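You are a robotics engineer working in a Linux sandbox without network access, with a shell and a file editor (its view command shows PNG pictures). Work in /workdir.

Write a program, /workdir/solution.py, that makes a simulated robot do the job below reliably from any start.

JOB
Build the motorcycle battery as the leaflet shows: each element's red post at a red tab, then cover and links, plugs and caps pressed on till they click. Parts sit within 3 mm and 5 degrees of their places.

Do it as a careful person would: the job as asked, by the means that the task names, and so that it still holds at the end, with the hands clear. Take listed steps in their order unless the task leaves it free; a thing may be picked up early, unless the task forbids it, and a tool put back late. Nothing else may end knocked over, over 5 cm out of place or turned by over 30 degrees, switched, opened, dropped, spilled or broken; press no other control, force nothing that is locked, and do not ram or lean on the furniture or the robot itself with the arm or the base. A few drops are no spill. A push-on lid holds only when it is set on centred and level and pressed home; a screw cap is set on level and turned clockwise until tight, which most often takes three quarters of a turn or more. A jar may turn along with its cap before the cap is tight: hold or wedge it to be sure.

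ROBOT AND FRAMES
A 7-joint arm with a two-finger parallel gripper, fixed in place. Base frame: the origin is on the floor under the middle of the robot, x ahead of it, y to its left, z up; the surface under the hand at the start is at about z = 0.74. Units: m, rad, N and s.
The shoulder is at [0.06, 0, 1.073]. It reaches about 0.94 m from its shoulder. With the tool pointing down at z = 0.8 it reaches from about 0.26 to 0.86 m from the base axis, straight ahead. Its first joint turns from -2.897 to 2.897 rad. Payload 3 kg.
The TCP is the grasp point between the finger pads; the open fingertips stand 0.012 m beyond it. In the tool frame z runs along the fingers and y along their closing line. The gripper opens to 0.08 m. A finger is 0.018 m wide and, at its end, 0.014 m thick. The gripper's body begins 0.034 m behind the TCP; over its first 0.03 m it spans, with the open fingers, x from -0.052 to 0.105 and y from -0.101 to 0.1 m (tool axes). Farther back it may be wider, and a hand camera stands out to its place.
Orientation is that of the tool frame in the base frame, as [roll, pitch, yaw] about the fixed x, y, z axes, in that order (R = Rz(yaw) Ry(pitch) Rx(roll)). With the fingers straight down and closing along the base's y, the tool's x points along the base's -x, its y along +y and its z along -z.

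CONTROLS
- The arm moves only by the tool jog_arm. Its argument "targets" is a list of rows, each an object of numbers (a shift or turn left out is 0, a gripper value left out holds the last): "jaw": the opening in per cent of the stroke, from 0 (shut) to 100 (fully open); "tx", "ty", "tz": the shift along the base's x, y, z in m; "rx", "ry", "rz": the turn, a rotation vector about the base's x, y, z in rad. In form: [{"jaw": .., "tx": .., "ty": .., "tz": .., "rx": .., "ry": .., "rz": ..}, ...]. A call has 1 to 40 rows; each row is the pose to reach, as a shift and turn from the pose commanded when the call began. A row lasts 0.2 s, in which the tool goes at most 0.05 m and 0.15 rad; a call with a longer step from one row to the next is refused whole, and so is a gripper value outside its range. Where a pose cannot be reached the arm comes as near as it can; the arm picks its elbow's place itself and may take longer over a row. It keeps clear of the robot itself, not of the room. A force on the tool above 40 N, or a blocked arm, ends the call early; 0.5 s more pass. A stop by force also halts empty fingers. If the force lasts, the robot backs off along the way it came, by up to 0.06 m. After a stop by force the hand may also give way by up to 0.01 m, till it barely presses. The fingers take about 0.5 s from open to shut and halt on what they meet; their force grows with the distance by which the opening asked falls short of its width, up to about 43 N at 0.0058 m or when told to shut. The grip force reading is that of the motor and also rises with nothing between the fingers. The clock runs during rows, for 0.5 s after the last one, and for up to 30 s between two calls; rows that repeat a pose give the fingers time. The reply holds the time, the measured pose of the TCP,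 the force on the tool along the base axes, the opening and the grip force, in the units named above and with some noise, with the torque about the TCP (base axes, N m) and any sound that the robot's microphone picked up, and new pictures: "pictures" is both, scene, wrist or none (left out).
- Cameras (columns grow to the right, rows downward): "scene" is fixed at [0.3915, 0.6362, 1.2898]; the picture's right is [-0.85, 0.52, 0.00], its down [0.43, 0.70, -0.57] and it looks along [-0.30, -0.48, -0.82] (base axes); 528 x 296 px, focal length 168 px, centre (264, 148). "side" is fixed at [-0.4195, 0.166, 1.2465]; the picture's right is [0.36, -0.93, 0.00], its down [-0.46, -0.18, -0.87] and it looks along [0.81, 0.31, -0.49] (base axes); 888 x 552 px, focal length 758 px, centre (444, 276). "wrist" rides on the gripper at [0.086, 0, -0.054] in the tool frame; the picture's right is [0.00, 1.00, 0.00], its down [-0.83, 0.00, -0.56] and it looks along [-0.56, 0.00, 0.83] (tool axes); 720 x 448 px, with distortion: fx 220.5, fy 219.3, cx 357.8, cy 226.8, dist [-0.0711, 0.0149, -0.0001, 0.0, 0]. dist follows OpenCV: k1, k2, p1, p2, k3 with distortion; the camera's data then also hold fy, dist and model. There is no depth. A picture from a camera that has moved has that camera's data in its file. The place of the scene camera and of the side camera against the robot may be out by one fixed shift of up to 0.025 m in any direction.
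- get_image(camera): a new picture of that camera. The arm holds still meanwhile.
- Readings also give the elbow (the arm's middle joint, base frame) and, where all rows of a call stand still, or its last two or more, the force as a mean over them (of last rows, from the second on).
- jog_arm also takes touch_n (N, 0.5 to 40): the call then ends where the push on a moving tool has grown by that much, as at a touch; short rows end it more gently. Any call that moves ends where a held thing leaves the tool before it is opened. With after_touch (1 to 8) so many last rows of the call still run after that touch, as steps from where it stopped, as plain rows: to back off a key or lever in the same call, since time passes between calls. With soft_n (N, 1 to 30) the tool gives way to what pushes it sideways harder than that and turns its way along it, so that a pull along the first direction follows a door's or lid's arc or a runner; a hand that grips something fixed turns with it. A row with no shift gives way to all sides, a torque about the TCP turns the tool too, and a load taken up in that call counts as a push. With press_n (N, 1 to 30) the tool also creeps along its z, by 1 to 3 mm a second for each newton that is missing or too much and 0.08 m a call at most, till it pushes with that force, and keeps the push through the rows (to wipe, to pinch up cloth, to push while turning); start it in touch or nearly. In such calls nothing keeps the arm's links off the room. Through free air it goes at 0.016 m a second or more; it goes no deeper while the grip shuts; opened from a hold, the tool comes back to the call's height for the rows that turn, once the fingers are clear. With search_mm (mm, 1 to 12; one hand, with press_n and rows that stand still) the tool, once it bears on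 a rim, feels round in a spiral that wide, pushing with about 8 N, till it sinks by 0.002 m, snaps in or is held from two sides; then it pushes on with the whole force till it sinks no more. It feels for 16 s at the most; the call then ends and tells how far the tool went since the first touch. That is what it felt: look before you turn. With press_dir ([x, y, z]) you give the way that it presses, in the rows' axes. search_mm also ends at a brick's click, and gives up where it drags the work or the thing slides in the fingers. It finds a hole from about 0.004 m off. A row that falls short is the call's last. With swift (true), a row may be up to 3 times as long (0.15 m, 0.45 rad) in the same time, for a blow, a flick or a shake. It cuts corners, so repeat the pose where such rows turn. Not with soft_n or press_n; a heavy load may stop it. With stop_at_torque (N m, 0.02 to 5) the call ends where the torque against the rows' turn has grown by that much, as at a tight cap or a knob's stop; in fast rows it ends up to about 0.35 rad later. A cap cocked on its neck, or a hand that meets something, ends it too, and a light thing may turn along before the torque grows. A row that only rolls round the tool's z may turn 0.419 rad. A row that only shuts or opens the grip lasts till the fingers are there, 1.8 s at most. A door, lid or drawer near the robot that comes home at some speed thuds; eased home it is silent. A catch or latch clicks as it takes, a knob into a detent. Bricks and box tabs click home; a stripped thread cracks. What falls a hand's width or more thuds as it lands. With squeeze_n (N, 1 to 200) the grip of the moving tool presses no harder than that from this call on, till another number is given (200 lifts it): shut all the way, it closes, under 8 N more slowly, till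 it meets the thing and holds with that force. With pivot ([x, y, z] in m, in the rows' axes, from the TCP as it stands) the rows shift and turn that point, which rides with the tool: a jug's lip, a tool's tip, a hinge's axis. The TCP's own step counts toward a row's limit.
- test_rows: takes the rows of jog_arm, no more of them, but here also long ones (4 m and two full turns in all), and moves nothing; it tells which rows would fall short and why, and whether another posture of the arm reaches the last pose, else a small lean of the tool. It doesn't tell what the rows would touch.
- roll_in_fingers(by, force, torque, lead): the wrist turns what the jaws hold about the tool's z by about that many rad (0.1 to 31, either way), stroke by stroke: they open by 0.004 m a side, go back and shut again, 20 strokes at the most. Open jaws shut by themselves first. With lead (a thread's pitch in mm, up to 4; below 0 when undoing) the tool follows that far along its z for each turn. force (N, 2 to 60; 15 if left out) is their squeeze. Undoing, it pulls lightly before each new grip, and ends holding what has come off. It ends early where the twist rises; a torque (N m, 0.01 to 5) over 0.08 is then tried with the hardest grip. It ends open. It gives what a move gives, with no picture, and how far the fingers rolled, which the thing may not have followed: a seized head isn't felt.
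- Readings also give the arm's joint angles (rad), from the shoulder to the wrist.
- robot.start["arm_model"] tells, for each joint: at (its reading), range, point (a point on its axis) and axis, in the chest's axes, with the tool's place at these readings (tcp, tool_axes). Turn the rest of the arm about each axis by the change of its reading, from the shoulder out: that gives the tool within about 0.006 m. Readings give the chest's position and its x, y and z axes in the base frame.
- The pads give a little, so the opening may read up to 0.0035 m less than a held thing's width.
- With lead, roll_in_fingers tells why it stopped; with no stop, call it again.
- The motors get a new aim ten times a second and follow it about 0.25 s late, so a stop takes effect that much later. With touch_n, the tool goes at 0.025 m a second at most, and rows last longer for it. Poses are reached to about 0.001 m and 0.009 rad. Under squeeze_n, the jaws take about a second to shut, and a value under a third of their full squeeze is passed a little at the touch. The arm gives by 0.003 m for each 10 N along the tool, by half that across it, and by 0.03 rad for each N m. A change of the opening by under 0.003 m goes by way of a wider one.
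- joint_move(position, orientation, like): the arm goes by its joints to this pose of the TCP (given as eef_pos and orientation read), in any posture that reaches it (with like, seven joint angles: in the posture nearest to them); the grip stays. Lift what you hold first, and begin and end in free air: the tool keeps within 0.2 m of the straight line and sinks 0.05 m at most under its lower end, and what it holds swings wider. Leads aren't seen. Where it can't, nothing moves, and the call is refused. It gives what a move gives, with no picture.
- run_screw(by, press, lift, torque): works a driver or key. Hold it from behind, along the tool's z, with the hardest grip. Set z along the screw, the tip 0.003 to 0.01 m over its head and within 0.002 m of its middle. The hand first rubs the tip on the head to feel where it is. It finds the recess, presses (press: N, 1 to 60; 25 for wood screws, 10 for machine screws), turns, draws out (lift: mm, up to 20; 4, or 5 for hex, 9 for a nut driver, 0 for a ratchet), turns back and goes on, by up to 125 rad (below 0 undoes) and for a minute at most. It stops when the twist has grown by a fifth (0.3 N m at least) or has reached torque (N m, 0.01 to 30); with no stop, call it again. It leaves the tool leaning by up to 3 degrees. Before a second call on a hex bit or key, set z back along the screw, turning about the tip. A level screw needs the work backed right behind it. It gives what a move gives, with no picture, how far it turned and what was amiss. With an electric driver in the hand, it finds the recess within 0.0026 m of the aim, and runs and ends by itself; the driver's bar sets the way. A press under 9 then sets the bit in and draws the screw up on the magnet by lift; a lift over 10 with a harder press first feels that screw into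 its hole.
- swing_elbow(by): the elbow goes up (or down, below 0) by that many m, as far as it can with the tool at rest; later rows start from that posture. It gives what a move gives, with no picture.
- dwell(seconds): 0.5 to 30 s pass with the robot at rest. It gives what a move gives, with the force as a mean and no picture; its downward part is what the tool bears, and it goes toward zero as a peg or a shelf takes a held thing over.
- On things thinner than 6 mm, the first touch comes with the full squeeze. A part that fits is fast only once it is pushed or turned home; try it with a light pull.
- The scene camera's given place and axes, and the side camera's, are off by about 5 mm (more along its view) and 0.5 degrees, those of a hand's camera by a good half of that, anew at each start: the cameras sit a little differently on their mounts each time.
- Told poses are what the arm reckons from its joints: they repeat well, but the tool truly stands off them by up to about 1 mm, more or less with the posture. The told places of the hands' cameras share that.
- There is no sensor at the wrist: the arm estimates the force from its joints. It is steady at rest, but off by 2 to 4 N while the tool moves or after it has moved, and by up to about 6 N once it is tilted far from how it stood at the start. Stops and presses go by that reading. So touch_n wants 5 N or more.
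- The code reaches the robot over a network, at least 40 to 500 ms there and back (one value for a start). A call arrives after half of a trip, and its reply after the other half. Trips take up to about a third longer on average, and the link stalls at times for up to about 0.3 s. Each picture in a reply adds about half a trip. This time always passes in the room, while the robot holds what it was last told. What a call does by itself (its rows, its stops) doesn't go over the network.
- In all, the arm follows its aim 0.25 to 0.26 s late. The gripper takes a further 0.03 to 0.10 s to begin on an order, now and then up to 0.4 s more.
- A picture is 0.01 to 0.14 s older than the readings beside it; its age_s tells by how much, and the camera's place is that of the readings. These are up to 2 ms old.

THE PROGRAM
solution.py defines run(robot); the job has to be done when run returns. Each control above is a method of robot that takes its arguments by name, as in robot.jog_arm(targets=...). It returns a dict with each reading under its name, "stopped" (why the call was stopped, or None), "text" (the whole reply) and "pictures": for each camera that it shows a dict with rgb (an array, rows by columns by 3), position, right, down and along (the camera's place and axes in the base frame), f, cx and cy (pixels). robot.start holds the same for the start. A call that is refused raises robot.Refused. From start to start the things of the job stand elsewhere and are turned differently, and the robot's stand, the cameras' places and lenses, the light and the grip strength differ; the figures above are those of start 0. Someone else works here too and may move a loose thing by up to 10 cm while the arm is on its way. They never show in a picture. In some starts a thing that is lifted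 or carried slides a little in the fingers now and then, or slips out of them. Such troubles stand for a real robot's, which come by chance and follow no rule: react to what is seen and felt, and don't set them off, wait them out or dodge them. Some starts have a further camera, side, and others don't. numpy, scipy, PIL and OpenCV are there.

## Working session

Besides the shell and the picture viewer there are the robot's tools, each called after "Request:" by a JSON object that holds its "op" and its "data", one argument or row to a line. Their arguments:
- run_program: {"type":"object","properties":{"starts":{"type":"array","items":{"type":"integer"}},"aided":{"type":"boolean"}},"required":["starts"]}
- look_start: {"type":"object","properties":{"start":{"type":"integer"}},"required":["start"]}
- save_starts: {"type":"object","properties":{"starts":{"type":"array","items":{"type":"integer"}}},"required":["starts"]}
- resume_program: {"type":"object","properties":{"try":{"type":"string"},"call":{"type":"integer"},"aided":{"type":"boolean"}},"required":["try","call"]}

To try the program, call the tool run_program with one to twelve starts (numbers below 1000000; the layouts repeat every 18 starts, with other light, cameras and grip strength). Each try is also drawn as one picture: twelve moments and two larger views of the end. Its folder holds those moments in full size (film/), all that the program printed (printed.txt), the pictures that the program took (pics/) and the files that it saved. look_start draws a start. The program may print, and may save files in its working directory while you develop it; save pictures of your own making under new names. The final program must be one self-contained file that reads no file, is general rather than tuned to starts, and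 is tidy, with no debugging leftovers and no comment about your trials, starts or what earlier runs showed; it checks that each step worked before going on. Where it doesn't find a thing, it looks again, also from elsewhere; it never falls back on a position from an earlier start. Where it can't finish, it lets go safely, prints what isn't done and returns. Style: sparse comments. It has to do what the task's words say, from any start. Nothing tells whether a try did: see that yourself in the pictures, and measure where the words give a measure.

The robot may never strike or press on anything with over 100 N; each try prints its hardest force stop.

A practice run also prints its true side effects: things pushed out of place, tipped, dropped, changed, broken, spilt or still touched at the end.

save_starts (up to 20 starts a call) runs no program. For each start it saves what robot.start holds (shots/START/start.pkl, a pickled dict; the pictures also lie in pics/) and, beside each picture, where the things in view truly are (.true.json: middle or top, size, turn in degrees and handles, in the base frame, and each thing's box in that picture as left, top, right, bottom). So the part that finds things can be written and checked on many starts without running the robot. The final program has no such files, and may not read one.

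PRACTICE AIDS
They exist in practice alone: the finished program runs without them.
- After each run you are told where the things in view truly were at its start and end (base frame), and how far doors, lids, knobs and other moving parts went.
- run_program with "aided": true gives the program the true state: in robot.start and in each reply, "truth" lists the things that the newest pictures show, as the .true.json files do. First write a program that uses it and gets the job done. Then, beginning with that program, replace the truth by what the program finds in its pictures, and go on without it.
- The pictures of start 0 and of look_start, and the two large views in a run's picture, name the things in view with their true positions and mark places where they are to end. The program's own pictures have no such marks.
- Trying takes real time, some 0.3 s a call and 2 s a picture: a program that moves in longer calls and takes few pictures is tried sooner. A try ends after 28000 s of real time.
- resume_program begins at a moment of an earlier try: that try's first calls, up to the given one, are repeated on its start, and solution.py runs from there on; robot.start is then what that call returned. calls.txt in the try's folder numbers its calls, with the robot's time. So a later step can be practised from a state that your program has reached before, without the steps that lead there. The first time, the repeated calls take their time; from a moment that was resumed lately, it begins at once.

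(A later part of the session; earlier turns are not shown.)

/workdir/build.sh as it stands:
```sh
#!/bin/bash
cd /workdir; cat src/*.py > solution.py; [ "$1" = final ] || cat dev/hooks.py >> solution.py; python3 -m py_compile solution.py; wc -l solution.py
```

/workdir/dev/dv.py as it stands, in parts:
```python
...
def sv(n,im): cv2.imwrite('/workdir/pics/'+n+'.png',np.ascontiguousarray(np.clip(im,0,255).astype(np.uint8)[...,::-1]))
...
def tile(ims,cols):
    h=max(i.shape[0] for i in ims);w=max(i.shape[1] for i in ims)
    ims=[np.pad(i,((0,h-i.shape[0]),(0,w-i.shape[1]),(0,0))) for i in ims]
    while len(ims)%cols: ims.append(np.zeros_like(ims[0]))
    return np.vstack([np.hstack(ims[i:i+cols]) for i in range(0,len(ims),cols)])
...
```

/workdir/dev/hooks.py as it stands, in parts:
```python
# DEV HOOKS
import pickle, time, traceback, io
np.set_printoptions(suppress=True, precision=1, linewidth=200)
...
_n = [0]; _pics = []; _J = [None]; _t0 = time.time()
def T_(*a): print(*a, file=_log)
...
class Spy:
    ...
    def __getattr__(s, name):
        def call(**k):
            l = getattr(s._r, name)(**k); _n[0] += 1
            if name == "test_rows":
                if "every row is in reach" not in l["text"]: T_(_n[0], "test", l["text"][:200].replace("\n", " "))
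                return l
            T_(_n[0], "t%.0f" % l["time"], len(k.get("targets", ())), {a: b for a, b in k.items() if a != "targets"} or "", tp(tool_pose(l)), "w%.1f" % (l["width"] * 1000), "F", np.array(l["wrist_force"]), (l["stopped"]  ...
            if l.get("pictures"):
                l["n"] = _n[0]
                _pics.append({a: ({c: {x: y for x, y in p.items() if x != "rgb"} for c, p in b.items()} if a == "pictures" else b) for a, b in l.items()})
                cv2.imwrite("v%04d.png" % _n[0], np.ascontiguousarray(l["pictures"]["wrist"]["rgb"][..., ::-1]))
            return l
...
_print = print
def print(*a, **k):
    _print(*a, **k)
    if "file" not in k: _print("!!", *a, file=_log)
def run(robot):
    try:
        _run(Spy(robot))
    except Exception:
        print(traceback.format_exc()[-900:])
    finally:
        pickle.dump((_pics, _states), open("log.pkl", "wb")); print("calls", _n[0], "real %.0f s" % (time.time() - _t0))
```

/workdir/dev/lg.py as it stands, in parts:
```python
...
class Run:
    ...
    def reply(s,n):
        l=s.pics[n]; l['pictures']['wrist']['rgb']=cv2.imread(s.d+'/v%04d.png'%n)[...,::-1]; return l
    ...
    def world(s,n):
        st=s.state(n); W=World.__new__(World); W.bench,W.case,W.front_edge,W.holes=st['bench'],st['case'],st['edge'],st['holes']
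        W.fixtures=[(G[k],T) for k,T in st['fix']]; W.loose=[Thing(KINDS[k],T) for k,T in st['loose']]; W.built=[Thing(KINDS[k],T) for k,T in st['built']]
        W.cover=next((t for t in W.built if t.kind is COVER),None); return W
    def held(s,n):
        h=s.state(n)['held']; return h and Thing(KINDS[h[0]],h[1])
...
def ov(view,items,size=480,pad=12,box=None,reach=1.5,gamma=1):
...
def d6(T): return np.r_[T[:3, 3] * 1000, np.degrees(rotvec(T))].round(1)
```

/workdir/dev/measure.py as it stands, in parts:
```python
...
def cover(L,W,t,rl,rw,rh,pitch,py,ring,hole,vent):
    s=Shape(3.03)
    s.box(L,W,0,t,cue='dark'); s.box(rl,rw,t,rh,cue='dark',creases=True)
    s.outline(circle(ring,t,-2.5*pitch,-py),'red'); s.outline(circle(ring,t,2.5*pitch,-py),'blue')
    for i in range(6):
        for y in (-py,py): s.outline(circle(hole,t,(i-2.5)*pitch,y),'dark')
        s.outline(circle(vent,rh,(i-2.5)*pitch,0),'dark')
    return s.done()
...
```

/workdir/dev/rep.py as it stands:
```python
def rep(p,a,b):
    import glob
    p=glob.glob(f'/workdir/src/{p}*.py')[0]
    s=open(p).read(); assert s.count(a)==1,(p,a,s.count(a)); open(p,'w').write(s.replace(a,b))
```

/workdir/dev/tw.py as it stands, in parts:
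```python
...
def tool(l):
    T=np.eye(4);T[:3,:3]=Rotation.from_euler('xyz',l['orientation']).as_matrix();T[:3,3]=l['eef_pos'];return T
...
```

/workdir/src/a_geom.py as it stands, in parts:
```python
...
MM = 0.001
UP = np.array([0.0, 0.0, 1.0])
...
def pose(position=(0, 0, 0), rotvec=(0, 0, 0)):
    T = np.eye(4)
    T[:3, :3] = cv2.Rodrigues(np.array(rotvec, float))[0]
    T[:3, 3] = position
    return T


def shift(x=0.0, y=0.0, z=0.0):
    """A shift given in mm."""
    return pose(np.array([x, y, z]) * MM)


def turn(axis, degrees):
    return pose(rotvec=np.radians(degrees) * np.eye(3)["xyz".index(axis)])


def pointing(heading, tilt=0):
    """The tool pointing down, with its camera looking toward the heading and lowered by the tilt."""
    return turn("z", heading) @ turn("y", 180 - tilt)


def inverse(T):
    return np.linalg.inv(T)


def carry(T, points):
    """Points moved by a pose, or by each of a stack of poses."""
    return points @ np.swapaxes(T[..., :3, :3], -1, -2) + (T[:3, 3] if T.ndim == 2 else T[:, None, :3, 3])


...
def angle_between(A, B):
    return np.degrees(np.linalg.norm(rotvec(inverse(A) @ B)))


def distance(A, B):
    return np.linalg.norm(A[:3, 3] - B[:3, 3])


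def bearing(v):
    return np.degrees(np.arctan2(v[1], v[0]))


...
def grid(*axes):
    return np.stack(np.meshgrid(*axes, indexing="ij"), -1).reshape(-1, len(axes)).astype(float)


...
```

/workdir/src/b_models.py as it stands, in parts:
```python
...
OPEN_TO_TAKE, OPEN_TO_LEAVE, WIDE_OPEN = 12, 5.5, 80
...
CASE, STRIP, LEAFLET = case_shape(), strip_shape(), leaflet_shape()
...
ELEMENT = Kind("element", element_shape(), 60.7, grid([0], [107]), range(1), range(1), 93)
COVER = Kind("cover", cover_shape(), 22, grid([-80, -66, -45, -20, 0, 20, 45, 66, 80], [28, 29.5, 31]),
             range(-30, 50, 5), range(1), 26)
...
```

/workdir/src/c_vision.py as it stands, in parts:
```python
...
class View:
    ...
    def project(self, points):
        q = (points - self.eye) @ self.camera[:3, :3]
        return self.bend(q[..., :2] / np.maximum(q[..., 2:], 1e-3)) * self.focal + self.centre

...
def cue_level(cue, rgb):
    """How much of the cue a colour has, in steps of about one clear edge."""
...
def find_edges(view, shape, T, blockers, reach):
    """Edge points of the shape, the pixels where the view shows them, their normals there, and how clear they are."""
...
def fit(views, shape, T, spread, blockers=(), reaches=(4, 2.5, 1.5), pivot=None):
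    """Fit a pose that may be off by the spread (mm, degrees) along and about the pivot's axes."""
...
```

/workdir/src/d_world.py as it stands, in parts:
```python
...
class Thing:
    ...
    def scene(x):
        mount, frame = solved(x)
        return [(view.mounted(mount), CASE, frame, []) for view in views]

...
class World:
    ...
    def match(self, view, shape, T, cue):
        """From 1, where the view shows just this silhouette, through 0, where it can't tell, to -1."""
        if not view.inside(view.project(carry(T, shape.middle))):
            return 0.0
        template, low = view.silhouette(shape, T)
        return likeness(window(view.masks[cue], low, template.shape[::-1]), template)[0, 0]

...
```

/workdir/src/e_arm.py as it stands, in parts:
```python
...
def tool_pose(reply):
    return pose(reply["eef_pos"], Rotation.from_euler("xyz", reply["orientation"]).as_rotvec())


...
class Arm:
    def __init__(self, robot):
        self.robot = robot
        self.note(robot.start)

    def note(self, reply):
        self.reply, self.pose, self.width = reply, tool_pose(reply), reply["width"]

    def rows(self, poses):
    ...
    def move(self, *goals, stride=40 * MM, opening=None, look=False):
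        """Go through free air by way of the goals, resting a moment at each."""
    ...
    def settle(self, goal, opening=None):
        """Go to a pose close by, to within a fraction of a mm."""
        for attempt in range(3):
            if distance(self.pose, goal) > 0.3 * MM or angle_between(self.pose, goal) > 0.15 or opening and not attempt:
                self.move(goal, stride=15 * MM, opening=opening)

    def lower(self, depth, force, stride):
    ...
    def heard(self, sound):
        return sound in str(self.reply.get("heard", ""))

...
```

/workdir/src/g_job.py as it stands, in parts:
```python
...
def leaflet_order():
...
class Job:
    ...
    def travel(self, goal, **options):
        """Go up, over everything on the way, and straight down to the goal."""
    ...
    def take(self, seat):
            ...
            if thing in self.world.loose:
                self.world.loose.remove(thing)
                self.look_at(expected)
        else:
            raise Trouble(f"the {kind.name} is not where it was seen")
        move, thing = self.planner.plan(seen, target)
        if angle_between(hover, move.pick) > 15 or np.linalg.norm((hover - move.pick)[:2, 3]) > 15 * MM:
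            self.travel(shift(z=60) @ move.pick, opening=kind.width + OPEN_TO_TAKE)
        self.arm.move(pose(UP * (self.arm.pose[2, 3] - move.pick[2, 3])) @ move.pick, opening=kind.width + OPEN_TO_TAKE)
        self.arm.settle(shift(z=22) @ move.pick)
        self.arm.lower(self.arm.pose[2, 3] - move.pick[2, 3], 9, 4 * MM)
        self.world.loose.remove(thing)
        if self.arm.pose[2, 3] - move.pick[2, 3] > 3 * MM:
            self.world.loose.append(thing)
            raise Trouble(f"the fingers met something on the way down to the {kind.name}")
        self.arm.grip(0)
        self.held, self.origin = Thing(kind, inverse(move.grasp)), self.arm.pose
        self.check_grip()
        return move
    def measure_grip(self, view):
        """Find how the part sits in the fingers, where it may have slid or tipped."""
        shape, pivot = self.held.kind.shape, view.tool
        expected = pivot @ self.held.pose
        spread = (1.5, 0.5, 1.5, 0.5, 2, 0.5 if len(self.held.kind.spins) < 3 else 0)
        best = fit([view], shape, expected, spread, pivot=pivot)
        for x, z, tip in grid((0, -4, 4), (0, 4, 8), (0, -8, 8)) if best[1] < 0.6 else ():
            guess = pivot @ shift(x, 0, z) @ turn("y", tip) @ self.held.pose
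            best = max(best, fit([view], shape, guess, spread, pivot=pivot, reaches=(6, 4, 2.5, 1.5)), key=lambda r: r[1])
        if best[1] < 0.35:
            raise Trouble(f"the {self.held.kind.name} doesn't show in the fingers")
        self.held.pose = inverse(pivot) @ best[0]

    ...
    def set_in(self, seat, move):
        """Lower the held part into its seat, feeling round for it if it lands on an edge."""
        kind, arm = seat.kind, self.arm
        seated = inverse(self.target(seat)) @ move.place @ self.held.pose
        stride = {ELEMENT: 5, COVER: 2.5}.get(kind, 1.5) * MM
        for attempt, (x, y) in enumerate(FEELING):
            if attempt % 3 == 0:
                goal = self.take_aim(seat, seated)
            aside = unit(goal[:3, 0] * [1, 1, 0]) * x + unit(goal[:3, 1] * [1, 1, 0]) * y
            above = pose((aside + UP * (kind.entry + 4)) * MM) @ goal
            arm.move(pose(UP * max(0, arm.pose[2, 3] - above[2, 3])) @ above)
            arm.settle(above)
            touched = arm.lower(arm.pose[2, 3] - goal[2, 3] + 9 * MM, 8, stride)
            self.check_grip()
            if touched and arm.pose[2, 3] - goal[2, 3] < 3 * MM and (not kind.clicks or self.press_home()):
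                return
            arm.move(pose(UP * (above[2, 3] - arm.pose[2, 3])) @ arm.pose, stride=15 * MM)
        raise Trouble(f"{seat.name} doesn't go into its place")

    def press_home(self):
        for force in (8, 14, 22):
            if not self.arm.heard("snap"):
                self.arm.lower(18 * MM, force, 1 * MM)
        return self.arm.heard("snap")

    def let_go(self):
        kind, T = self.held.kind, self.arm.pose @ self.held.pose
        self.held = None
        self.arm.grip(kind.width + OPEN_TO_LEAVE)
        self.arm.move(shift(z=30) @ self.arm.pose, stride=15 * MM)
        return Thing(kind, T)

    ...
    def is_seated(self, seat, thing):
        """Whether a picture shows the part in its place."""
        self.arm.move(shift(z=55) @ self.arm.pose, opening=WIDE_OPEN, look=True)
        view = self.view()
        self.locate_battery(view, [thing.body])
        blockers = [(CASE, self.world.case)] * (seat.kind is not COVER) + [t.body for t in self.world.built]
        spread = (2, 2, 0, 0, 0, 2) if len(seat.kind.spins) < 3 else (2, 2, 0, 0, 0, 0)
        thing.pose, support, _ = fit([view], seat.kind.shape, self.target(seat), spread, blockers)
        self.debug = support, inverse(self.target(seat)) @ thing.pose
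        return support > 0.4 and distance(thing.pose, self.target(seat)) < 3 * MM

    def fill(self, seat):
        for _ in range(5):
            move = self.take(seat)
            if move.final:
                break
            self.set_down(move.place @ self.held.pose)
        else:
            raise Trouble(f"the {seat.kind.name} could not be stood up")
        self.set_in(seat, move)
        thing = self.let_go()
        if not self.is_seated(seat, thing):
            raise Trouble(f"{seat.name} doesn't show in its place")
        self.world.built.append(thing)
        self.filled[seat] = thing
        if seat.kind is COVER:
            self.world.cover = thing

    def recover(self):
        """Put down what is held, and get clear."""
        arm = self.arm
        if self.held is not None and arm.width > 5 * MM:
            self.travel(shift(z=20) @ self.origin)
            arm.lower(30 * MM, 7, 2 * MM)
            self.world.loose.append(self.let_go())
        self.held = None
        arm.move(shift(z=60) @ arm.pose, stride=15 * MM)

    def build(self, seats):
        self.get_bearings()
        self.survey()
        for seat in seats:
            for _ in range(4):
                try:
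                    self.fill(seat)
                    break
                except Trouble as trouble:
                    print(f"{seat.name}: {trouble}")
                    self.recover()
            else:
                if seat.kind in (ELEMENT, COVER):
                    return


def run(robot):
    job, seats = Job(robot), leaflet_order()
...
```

View /workdir/pics/t.png

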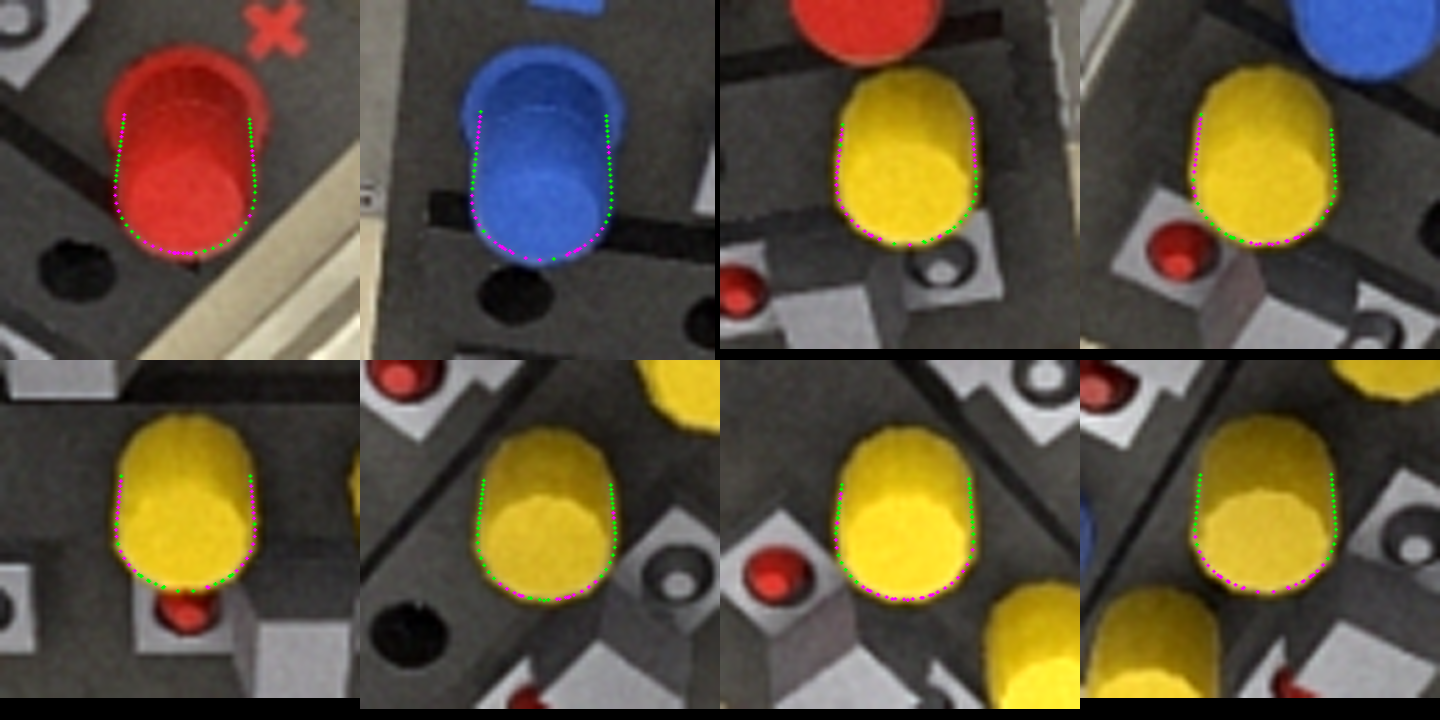

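```bash
cd /workdir && python3 - <<'E'
import sys; sys.path.insert(0,'dev')
from rep import rep
rep('c_','''    """Edge points of the shape, the pixels where the view shows them, their normals there, and how clear they are."""''',
'''    """Edge points of the shape, the pixels where the view shows them, their outward normals there, how clear they
    are, and how much lighter their inner side is."""''')
rep('c_','''np.zeros((0, 2)), np.zeros((0, 2)), np.zeros(0)
''','''np.zeros((0, 2)), np.zeros((0, 2)), np.zeros(0), np.zeros(0)
''')
rep('c_','''    return points, pixels + offset[:, None] * normal, normal, strength[best]
''','''    light = cue_level("light", profile)
    return (points, pixels + offset[:, None] * normal, normal, strength[best],
            np.tanh((light[:, :-8] - light[:, 8:])[best] / 10))
''')
rep('c_','''    scene(x) lists (view, shape, pose, blockers). Gives x, the share of edge points that were met, and their number.
    """
    x = np.zeros(count)
    for reach in reaches:
        found = [find_edges(*item, reach) for item in scene(x)]
        strength = np.concatenate([edges[3] for edges in found])

        def misses(y):
            return np.concatenate([np.sum((view.project(carry(T, points)) - pixels) * normal, 1)
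                                   for (view, _, T, _), (points, pixels, normal, _) in zip(scene(y), found)])
''','''    scene(x) lists (view, shape, pose, blockers). Gives x, the share of edge points that were met, and their number.
    One more unknown tells how far light areas bleed into dark ones.
    """
    count += 1
    x = np.zeros(count)
    for reach in reaches:
        found = [find_edges(*item, reach) for item in scene(x[:-1])]
        strength, lighter = (np.concatenate([edges[i] for edges in found]) for i in (3, 4))

        def misses(y):
            return BLEED * y[-1] * lighter + np.concatenate(
                [np.sum((view.project(carry(T, points)) - pixels) * normal, 1)
                 for (view, _, T, _), (points, pixels, normal, _, _) in zip(scene(y[:-1]), found)])
''')
rep('c_','''    return x, np.sum(np.minimum(1, 2 * strength)''','''    return x[:-1], np.sum(np.minimum(1, 2 * strength)''')
rep('c_','''EDGE_NOISE = 0.7
''','''EDGE_NOISE, BLEED = 0.7, 0.4
''')
E
cat > /tmp/a.py <<'E'
exec(open('/workdir/dev/lg.py').read())
import re
R=Run('009_start0'); S={s.name:s for s in leaflet_order()}
n=0; ims=[]
for line in open(R.d+'/trace.txt'):
    m=re.match(r'(\d+) t',line)
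    if m: n=int(m[1])
    m=re.search(r'SEATED (.*) sup',line)
    if m:
        s=S[m[1]]; W=R.world(n); v=R.view(n); T=(W.cover.pose if s.kind.cue else W.case)@s.place
        bl=[(CASE,W.case)]*(s.kind is not COVER)+[t.body for t in W.built]
        out=[]
        for BLEED in (1e-3,0.4):
            P,sup,c=fit([v],s.kind.shape,T,(2,2,2,0,0,2*(len(s.kind.spins)<3)),bl); out.append((d6(inverse(T)@P)[[0,1,2,5]],round(float(sup),2),c))
        print(m[1],*out)
    if 'grip' in line:
        h=R.held(n); v=R.view(n); out=[]
        for BLEED in (1e-3,0.4):
            P,sup,c=fit([v],h.kind.shape,v.tool@h.pose,(1.5, 0.5, 1.5, 0.5, 2, 0.5),pivot=v.tool); out.append((d6(inverse(v.tool)@P@inverse(h.pose)),round(float(sup),2),c))
        print('     ',line.strip()[:40],*out[1])
E
python3 /tmp/a.py
```

```text
      grip [-0.2  0.1 -0.4  0.5  1.1  0. ] sup [ 0.   0.1 -0.1  0.3  0.   0.2] 0.72 214
element 1 (array([-0.1, -0.2,  0.1, -0. ]), 0.94, 16) (array([-0.1, -0.2,  0.1, -0. ]), 0.94, 16)
      grip [-1.3  0.2  0.5 -0.5  1.3  0.2] sup [-0.  -0.   0.  -0.1  0.  -0. ] 0.83 214
element 3 (array([-0.4, -0.6,  0.4, -0.2]), 0.94, 16) (array([-0.4, -0.6,  0.4, -0.2]), 0.94, 16)
      grip [ 0.6  0.   0.1 -0.   0.   0.2] sup [-1.  -0.   0.8 -0.2  1.6 -0. ] 0.79 216
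element 5 (array([ 0.3, -0.8, -0. ,  0.1]), 0.88, 16) (array([ 0.3, -0.8, -0. ,  0.1]), 0.88, 16)
      grip [-2.  -0.2  1.4 -0.4  1.6 -0.1] sup [-0.2 -0.1  0.2 -0.2  0.  -0.1] 0.75 215
element 2 (array([0.6, 0.6, 0.3, 0.3]), 0.94, 17) (array([0.6, 0.6, 0.3, 0.3]), 0.94, 17)
      grip [-1.   0.3  0.8  0.3  1.5  0. ] sup [ 0.3 -0.1 -0.2 -0.1 -0.1 -0. ] 0.82 214
element 4 (array([-0.5,  0.2,  0.3, -0.2]), 0.81, 16) (array([-0.5,  0.1,  0.3, -0.2]), 0.75, 16)
      grip [-0.4  0.   0.2 -0.5  1.4 -0.1] sup [ 0.1 -0.1 -0.  -0.1  0.  -0.1] 0.74 215
element 6 (array([-0.6,  0.7,  0.2, -0.3]), 0.8, 15) (array([-0.6,  0.7,  0.2, -0.3]), 0.8, 15)
      grip [ 0.   0.1 -0.6  0.1  0.3  0.4] sup [-0. -0.  0.  0.  0.  0.] 0.72 352
cover (array([-0.3, -0.4,  0.3,  0.2]), 0.92, 434) (array([-0.3, -0.4,  0.2,  0.2]), 0.92, 433)
      grip [ 0.3  0.2 -1.3 -0.  -0.4  0.1] sup [-0.1 -0.   0.1  0.  -0.1 -0. ] 0.82 90
link 1-2 (array([0. , 0.3, 0.5, 0.1]), 0.95, 138) (array([-0.1,  0.3,  0.2,  0.1]), 0.95, 138)
      grip [ 0.5  0.2 -0.9 -0.1 -0.  -0. ] sup [-0.1 -0.   0.  -0.  -0.3 -0. ] 0.77 99
link 3-4 (array([-1.1,  0.2,  0.6, -0.5]), 0.92, 144) (array([-1.1,  0.2,  0.6, -0.5]), 0.92, 144)
      grip [ 0.1  0.1 -0.3 -0.  -0.4 -0. ] sup [-0.  -0.  -0.  -0.  -0.2 -0.1] 0.7 93
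link 5-6 (array([-0.3, -0.3,  0.9, -0.1]), 0.93, 148) (array([-0.3, -0.3,  0.9, -0.1]), 0.94, 148)
      grip [ 0.1  0.2 -1.1 -0.1 -1.2  0.2] sup [ 0.2  0.  -0.3 -0.  -0.4  0.1] 0.8 90
link 2-3 (array([-0.6, -0.1,  0.9, -0.3]), 0.93, 149) (array([-0.6, -0.1,  0.7, -0.3]), 0.92, 149)
      grip [ 0.3  0.1 -0.9 -0.  -0.3 -0. ] sup [-0.   0.   0.   0.  -0.  -0.1] 0.86 102
link 4-5 (array([ 0. , -0.5,  0.4, -0.1]), 0.99, 143) (array([-0. , -0.5,  0.3, -0.1]), 0.99, 143)
      grip [-0.2  0.1 -0.4 -0.   0.4 -0. ] sup [-0.1  0.   0.   0.   0.3 -0. ] 0.77 36
red cap (array([ 0.4, -0.6,  2.5, -0. ]), 0.82, 86) (array([ 0.4, -0.6,  2.4, -0. ]), 0.8, 86)
      grip [ 0.2  0.1 -1.9 -0.   8.3 -0. ] sup [ 0.3  0.  -0.2  0.   0.  -0. ] 0.59 37
blue cap (array([ 0.2, -1.2,  3. ,  0. ]), 0.83, 83) (array([ 0.2, -1.2,  2.8,  0. ]), 0.82, 83)
      grip [-0.5  0.  -1.  -0.  -0.4 -0. ] sup [-0.  -0.  -0.  -0.  -0.1 -0. ] 0.91 33
plug 1 (array([-0.3,  0.1,  0.2, -0. ]), 0.27, 53) (array([-0.2,  0.1,  0.2, -0. ]), 0.34, 53)
      grip [ 0.4  0.1 -0.2 -0.   0.2  0. ] sup [ 0.1  0.  -0.1 -0.   0.1 -0. ] 0.68 34
      grip [ 2.8  0.2 -1.5 -0.  -8.4  0. ] sup [ 0.   0.  -0.  -0.  -0.1  0. ] 0.63 35
      grip [-0.9  0.1 -0.4 -0.  -0.5  0. ] sup [-0.   0.   0.  -0.  -0.1  0. ] 0.79 36
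      grip [-0.5  0.2 -0.7 -0.  -0.8 -0. ] sup [ 0.1  0.  -0.1  0.  -0.4  0. ] 0.81 36
plug 6 (array([-0.1, -0.1,  0.2, -0. ]), 0.53, 56) (array([-0. , -0.1,  0.2, -0. ]), 0.52, 56)
      grip [-0.1  0.  -0.7  0.  -0.6  0. ] sup [ 0.1  0.  -0.1  0.  -0.3 -0. ] 0.86 33
plug 2 (array([-0.1, -0.8,  1.4,  0. ]), 0.62, 76) (array([-0.1,  0. ,  0.3,  0. ]), 0.46, 52)
      grip [ 0.4  0.   0.  -0.  -0.6  0. ] sup [ 0.3  0.  -0.1 -0.  -0.5 -0. ] 0.97 33
plug 3 (array([-0.5, -0.5,  1.3, -0. ]), 0.73, 77) (array([-0.3, -0.2,  0.7, -0. ]), 0.65, 55)
      grip [-0.2  0.1  0.2  0.  -0.7  0. ] sup [ 0.1  0.  -0.   0.  -0.3  0. ] 0.66 34
plug 4 (array([ 1.1, -1.1,  0.5, -0. ]), 0.48, 78) (array([ 0.6, -0.7,  0.5, -0. ]), 0.55, 56)
      grip [ 0.2  0.1 -0.4  0.  -0.2 -0. ] sup [ 0.1  0.  -0.   0.  -0.2  0. ] 0.72 36
plug 5 (array([-1.4, -0.6,  0.4,  0. ]), 0.47, 76) (array([-1.3, -0.7,  0.3,  0. ]), 0.69, 52)
```

```bash
cd /workdir && cat > /tmp/a.py <<'E'
exec(open('/workdir/dev/lg.py').read())
R=Run('009_start0'); S={s.name:s for s in leaflet_order()}
n=354; s=S['plug 1']; W=R.world(n); v=R.view(n); T=W.cover.pose@s.place
p,px,nm,st,li=find_edges(v,s.kind.shape,T,[t.body for t in W.built],2.5)
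print(np.c_[p*1000,np.sum((px-v.project(carry(T,p)))*nm,1),st,li][::3])
c=v.project(carry(T,np.array([0,0,.017]))).astype(int)
print(v.rgb[c[1],c[0]+12:c[0]+26].round().T)
print(v.rgb[c[1],c[0]-26:c[0]-12].round().T)
E
python3 /tmp/a.py
```

```text
[[ 9.07  0.59 24.9   0.36  0.05  0.84]
 [ 8.15  4.02 24.9  -2.2   0.    0.05]
 [ 6.    6.83 24.9  -2.2   0.   -0.04]
 [-1.78  8.92 24.9   0.51  0.77  0.73]
 [-5.05  7.56 24.9   0.15  1.    0.43]
 [-7.56  5.05 24.9  -0.29  1.    0.31]
 [-9.15  0.    9.44 -2.2   0.    0.01]
 [-9.15  0.   13.85  2.38  1.    0.57]
 [-9.15  0.   18.27  2.53  1.    0.56]
 [-9.15  0.   22.69  0.7   0.18  0.82]
 [-9.07  0.59 24.9   0.65  0.82  0.85]
 [ 8.84 -2.37 12.38 -2.2   0.    0.02]
 [ 8.84 -2.37 16.8  -2.8   0.    0.16]
 [ 8.84 -2.37 21.22 -2.56  0.    0.09]
 [ 8.92 -1.78 24.9  -2.2   0.    0.16]
 [ 5.86  5.86 26.48 -2.2   0.    0.02]
 [ 1.04  7.86 27.   -2.2   0.    0.04]
 [-4.14  7.18 26.48  0.32  0.75  0.84]]
[[160.  95.  34.  28.  35.  37.  41.  38.  41.  54.  56.  52.  54.  56.]
 [137.  78.  25.  27.  32.  34.  40.  36.  38.  51.  54.  47.  53.  55.]
 [ 51.  25.   0.  17.  32.  32.  38.  36.  36.  47.  48.  43.  49.  53.]]
[[56. 58. 58. 61. 62. 61. 60. 53. 54. 57. 56. 54. 52. 76.]
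 [55. 56. 58. 60. 60. 59. 57. 50. 54. 55. 55. 53. 47. 63.]
 [52. 56. 58. 59. 56. 55. 54. 49. 49. 53. 51. 47. 30. 14.]]
```

```bash
cd /workdir && python3 - <<'E'
import sys; sys.path.insert(0,'dev')
from rep import rep
rep('c_','''    return {"red": 8 * (r - g), "blue": 8 * (b - r), "yellow": 12 * (g - b), "grey": 25 * (b - r)}[cue] / total
''','''    if cue == "grey":
        return 25 * (b - r) / total
    return {"red": 12 * (r - g), "blue": 12 * (b - r), "yellow": 18 * (g - b)}[cue] / (total + 250)
''')
rep('d_','''np.abs(level) > 0.3''','''np.abs(level) > 0.3''')
E
cat > /tmp/a.py <<'E'
exec(open('/workdir/dev/lg.py').read())
import re
R=Run('009_start0'); S={s.name:s for s in leaflet_order()}
n=0; ims=[]
for line in open(R.d+'/trace.txt'):
    m=re.match(r'(\d+) t',line)
    if m: n=int(m[1])
    m=re.search(r'SEATED (.*) sup',line)
    if m and n>290:
        s=S[m[1]]; W=R.world(n); v=R.view(n); T=(W.cover.pose if s.kind.cue else W.case)@s.place
        bl=[(CASE,W.case)]*(s.kind is not COVER)+[t.body for t in W.built if t.kind is not COVER]
        out=[]
        for BLEED in (1e-3,0.4):
            P,sup,c=fit([v],s.kind.shape,T,(2,2,2,0,0,2*(len(s.kind.spins)<3)),bl); out.append((d6(inverse(T)@P)[[0,1,2,5]],round(float(sup),2),c))
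        print(m[1],*out)
    if 'grip' in line and n>290:
        h=R.held(n); v=R.view(n); out=[]
        for BLEED in (1e-3,0.4):
            P,sup,c=fit([v],h.kind.shape,v.tool@h.pose,(1.5, 0.5, 1.5, 0.5, 2, 0.5),pivot=v.tool); out.append((d6(inverse(v.tool)@P@inverse(h.pose)),round(float(sup),2),c))
        print('     ',line.strip()[:40],*out[1])
        ims.append(ov(v,[(h.kind.shape,v.tool@P@inverse(P)@h.pose,[])],size=360,pad=25))
sv('t',tile(ims[:8],4))
E
python3 /tmp/a.py; python3 dev/tw.py 1 2 4 6 8 10 11 13 14 16 | sed -E 's/.*(edge -[0-9]+).*/\1/; s/.* 7 (\[[^]]*\]).* 8 (\[[^]]*\]).*/\1 \2/' | paste - -
```

```text
      grip [-0.2  0.1 -0.4 -0.   0.4 -0. ] sup [-0.2 -0.   0.1  0.   0.3  0. ] 0.97 36
red cap (array([-0.5,  0.4,  0.7, -0. ]), 0.68, 86) (array([-0.5,  0.4,  0.6, -0. ]), 0.68, 86)
      grip [ 0.2  0.1 -1.9 -0.   8.3 -0. ] sup [-2.1 -0.   1.   0.  -1.4  0. ] 0.99 36
blue cap (array([0. , 0.2, 1.4, 0. ]), 0.62, 83) (array([0. , 0.3, 1.1, 0. ]), 0.62, 83)
      grip [-0.5  0.  -1.  -0.  -0.4 -0. ] sup [ 0.1 -0.  -0.1  0.  -0.1 -0. ] 0.97 33
plug 1 (array([-0.3, -1.1,  2. , -0. ]), 0.99, 70) (array([-0.2, -0.3,  0.5, -0. ]), 1.0, 70)
      grip [ 0.4  0.1 -0.2 -0.   0.2  0. ] sup [ 0.1  0.1 -0.1 -0.   0.1 -0. ] 0.65 34
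      grip [ 2.8  0.2 -1.5 -0.  -8.4  0. ] sup [-0.1 -0.   0.   0.  -0.1  0. ] 0.73 34
      grip [-0.9  0.1 -0.4 -0.  -0.5  0. ] sup [-0.   0.   0.1 -0.  -0.3  0. ] 0.78 36
      grip [-0.5  0.2 -0.7 -0.  -0.8 -0. ] sup [ 0.1 -0.  -0.1 -0.  -0.3  0. ] 0.96 36
plug 6 (array([ 0.4, -0.7,  1.5, -0. ]), 1.0, 78) (array([ 0.2, -0.2,  0.4, -0. ]), 1.0, 78)
      grip [-0.1  0.  -0.7  0.  -0.6  0. ] sup [ 0.1  0.  -0.   0.  -0.3 -0. ] 0.94 33
plug 2 (array([-0. , -1.1,  1.9,  0. ]), 1.0, 76) (array([-0. , -0.3,  0.6,  0. ]), 1.0, 76)
      grip [ 0.4  0.   0.  -0.  -0.6  0. ] sup [ 0.3  0.  -0.1 -0.  -0.4 -0. ] 0.97 33
plug 3 (array([-0.8, -0.7,  2.1, -0. ]), 1.0, 77) (array([-0.3, -0.2,  0.7, -0. ]), 1.0, 77)
      grip [-0.2  0.1  0.2  0.  -0.7  0. ] sup [ 0.1  0.  -0.   0.1 -0.5  0. ] 0.97 33
plug 4 (array([ 0.6, -0.7,  1.9, -0. ]), 1.0, 78) (array([ 0.1, -0.3,  0.5, -0. ]), 1.0, 78)
      grip [ 0.2  0.1 -0.4  0.  -0.2 -0. ] sup [ 0.2 -0.  -0.1  0.1 -0.1  0. ] 0.75 35
plug 5 (array([-0.6, -0.4,  1.8,  0. ]), 1.0, 76) (array([-0.2, -0.2,  0.9,  0. ]), 0.96, 76)
edge -236	[6, 1, 4, 5, 1, 1] [6, 1, 5, 5, 1, 1]
edge -238	[6, 1, 5, 6, 1, 1] [6, 1, 5, 6, 1, 1]
edge -236	[6, 1, 4, 5, 1, 1] [6, 1, 5, 6, 1, 1]
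edge -238	[6, 1, 4, 6, 1, 1] [6, 1, 5, 6, 1, 1]
edge -234	[6, 1, 4, 6, 1, 1] [6, 1, 5, 6, 1, 1]
edge -236	[6, 1, 4, 6, 1, 1] [6, 1, 4, 6, 1, 1]
edge -236	[6, 1, 4, 6, 1, 1] [6, 1, 5, 6, 1, 1]
edge -236	[6, 1, 5, 6, 1, 1] [6, 1, 5, 6, 1, 1]
edge -236	[6, 1, 4, 6, 1, 1] [6, 1, 5, 6, 1, 1]
edge -236	[6, 1, 4, 6, 1, 1] [6, 1, 4, 6, 1, 1]
```

```bash
cd /workdir && python3 /tmp/a.py >/dev/null; cp pics/t.png pics/t2.png
```

```text
(no output)
```

View /workdir/pics/t2.png

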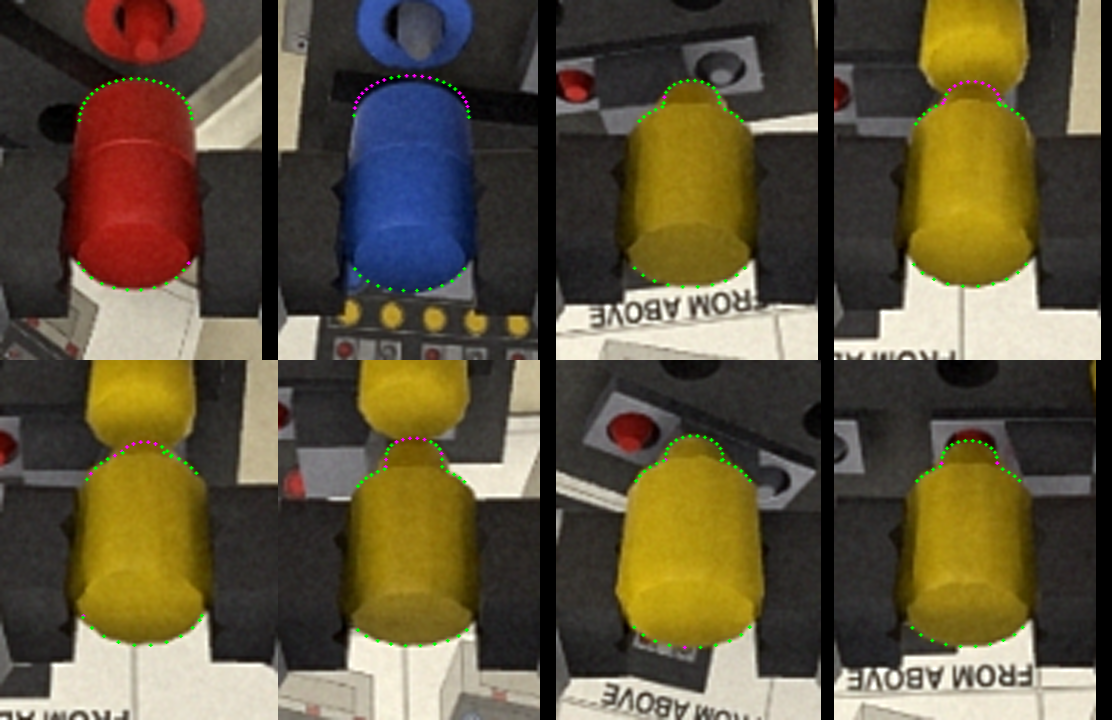

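```bash
cd /workdir && python3 - <<'E'
import re,collections
c=collections.Counter()
for l in open('runs/009_start0/trace.txt'):
    m=re.match(r'\d+ t\d+ .*F \[[^]]*\](.*)',l)
    if m: c[re.sub(r'\d+','N',m[1]).strip()]+=1
print(c)
E
head -c 1500 runs/009_start0/calls.txt; ls runs/009_start0 | grep -v '^v0' ; du -sh runs; df -h /workdir | tail -1; grep -n "pop" runs/009_start0/calls.txt | head
```

```text
Counter({'': 392, 'stopped in row N: the force on the tool changed by as much': 19, 'stopped in row N: the force on the tool changed by as much a': 4, 'stopped in row N: the force on the tool changed by as much a snap': 4, 'stopped in row N: the force on the tool changed by as much  snap': 4, 'pop': 1})
1 1.2 s jog_arm
2 3.4 s jog_arm
3 7.0 s jog_arm
4 10.7 s jog_arm
5 14.7 s jog_arm
6 24.5 s test_rows
7 27.8 s jog_arm
8 28.8 s test_rows
9 30.9 s jog_arm
10 32.1 s test_rows
11 34.1 s jog_arm
12 35.7 s test_rows
13 38.0 s jog_arm
14 39.7 s test_rows
15 42.5 s jog_arm
16 43.6 s test_rows
17 44.7 s jog_arm
18 46.6 s jog_arm
19 48.3 s test_rows
20 48.4 s test_rows
21 49.7 s jog_arm
22 53.7 s jog_arm
23 54.4 s test_rows
24 54.4 s test_rows
25 55.4 s jog_arm
26 56.9 s jog_arm
27 57.9 s jog_arm
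28 58.8 s jog_arm
29 60.6 s jog_arm
30 62.0 s jog_arm
31 63.9 s jog_arm
32 66.5 s jog_arm
33 68.0 s jog_arm
34 69.3 s jog_arm
35 70.2 s jog_arm
36 71.2 s jog_arm
37 76.0 s jog_arm
38 77.2 s jog_arm
39 78.7 s jog_arm
40 80.1 s jog_arm
41 81.0 s test_rows
42 81.0 s test_rows
43 84.2 s jog_arm
44 84.8 s test_rows
45 84.9 s test_rows
46 85.8 s jog_arm
47 87.4 s jog_arm
48 88.5 s jog_arm
49 89.4 s jog_arm
50 91.2 s jog_arm
51 92.5 s jog_arm
52 94.4 s jog_arm
53 97.0 s jog_arm
54 98.5 s jog_arm
55 99.8 s jog_arm
56 100.8 s jog_arm
57 101.7 s jog_arm
58 106.5 s jog_arm
59 107.7 s jog_arm
60 109.2 s jog_arm
61 110.6 s jog_arm
62 111.3 s test_rows
63 111.4 s test_rows
64 114.6 s jog_arm
65 115.3 s test_rows
66 115.4 s test_rows
67 116.4 s jog_arm
68 117.9 s jog_arm
69 118.9 s jog_arm
70 119.8 s jog_arm
71 121.6 s jog_arm
72 122.9 s jog_arm
73 124.9 s jog_arm
74 127.5 s jog_arm
75 128.9 s jog_arm
76 130.3 s jog_arm
77 131.2 s jog_arm
78 132.2 s jog_arm
79 137.0 s jog_arm
80 138.2 s jog_arm
81 139.8 s calls.txt
film
film.png
log.pkl
pics
printed.txt
solution.py
trace.txt
477M	runs
/dev/vda        252G  2.0G   80G   3% /
```

```bash
cd /workdir && python3 - <<'E'
import sys; sys.path.insert(0,'dev')
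from rep import rep
rep('e_','''        self.robot = robot
        self.note(robot.start)

    def note(self, reply):
        self.reply, self.pose, self.width = reply, tool_pose(reply), reply["width"]
''','''        self.robot, self.clicked = robot, 0
        self.note(robot.start)

    def note(self, reply):
        self.reply, self.pose, self.width = reply, tool_pose(reply), reply["width"]
        self.clicked += self.heard("snap") - self.heard("pop")
''')
rep('e_','''        return sound in str(self.reply.get("heard", ""))''','''        return str(self.reply.get("heard", "")).count(sound)''')
rep('e_','''        """Go to a pose close by, to within a fraction of a mm."""
        for attempt in range(3):
            if distance(self.pose, goal) > 0.3 * MM or angle_between(self.pose, goal) > 0.15 or opening and not attempt:
                self.move(goal, stride=15 * MM, opening=opening)
''','''        """Go straight across and then straight down to a pose close by, to within a fraction of a mm."""
        self.move(pose(UP * max(0, self.pose[2, 3] - goal[2, 3])) @ goal, goal, stride=20 * MM, opening=opening)
        for _ in range(2):
            if np.linalg.norm((self.pose - goal)[:2, 3]) > 0.6 * MM or angle_between(self.pose, goal) > 0.7:
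                self.move(goal)
''')
rep('g_','''        self.arm.move(pose(UP * (self.arm.pose[2, 3] - move.pick[2, 3])) @ move.pick, opening=kind.width + OPEN_TO_TAKE)
        self.arm.settle(shift(z=22) @ move.pick)
''','''        self.arm.settle(shift(z=22) @ move.pick, opening=kind.width + OPEN_TO_TAKE)
''')
rep('g_','''            arm.move(pose(UP * max(0, arm.pose[2, 3] - above[2, 3])) @ above)
            arm.settle(above)''','''            arm.settle(above)''')
rep('g_','''        self.arm.move(shift(z=30) @ self.arm.pose, stride=15 * MM)
        return Thing(kind, T)''','''        self.arm.move(shift(z=30) @ self.arm.pose, stride=20 * MM)
        return Thing(kind, T)''')
rep('g_','''        blockers = [(CASE, self.world.case)] * (seat.kind is not COVER) + [t.body for t in self.world.built]
''','''        blockers = [(CASE, self.world.case)] * (seat.kind is ELEMENT)
        blockers += [other.body for other in self.world.built if other.kind is not COVER]
''')
rep('g_','''        for x, z, tip in grid((0, -4, 4), (0, 4, 8), (0, -8, 8)) if best[1] < 0.6 else ():
            guess = pivot @ shift(x, 0, z) @ turn("y", tip) @ self.held.pose
            best = max(best, fit([view], shape, guess, spread, pivot=pivot, reaches=(6, 4, 2.5, 1.5)), key=lambda r: r[1])
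''','''        for x, z, tip in grid((0, -4, 4), (0, 4, 8), (0, -8, 8)) if best[1] < 0.6 else ():
            guess = pivot @ shift(x, 0, z) @ turn("y", tip) @ self.held.pose
            best = max(best, fit([view], shape, guess, spread, pivot=pivot, reaches=(6, 4, 2.5, 1.5)),
                       key=lambda result: result[1] - angle_between(result[0], expected) / 50)
''')
rep('g_','''        if seat.kind is COVER:
            self.world.cover = thing
''','''        if seat.kind is COVER:
            self.world.cover = thing

    def press_loosened(self):
        """If a cap or plug was heard to come loose, press on each until all have clicked again."""
        arm, pressed = self.arm, [thing for thing in self.world.built if thing.kind.clicks]
        for thing in sorted(pressed, key=lambda thing: distance(thing.pose, arm.pose)):
            if arm.clicked < len(pressed):
                top = thing.pose @ shift(z=thing.kind.shape.hull[:, 2].max() / MM + 12)
                above = pose(top[:3, 3] + 8 * MM * UP) @ pointing(bearing(self.world.bench[:3, 1]))
                self.travel(shift(z=25) @ above, opening=0)
                arm.settle(above)
                self.press_home()
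                arm.move(shift(z=40) @ arm.pose)
        return arm.clicked >= len(pressed)
''')
rep('g_','''                if seat.kind in (ELEMENT, COVER):
                    return
''','''                if seat.kind in (ELEMENT, COVER):
                    return
        if not self.press_loosened():
            print("a cap or plug has come loose")
''')
s=open('dev/hooks.py').read()
s=s.replace('''T_(_n[0], "t%.0f" % l["time"],''','''T_(_n[0], "t%.0f/%.0f" % (l["time"], time.time() - _t0),''')
s=s.replace('''(l["stopped"] or "")[:60]''','''re.sub(r"stopped in row (\\d+): the force on the tool changed by as much.*", r"touch\\1", l["stopped"] or "")''')
s=s.replace("import pickle,","import re, pickle,")
s=s.replace('''print("calls", _n[0], "real %.0f s" % (time.time() - _t0))''','''print("calls", _n[0], "real %.0f s cpu %.0f" % (time.time() - _t0, time.process_time()))''')
s=s.replace('''    if "file" not in k: _print("!!", *a, file=_log)''','''    if "file" not in k:
        _print("!!", *a, file=_log); pickle.dump((_pics, _states), open("log.pkl", "wb"))''')
open('dev/hooks.py','w').write(s)
E
./build.sh
```

```text
1492 solution.py
```

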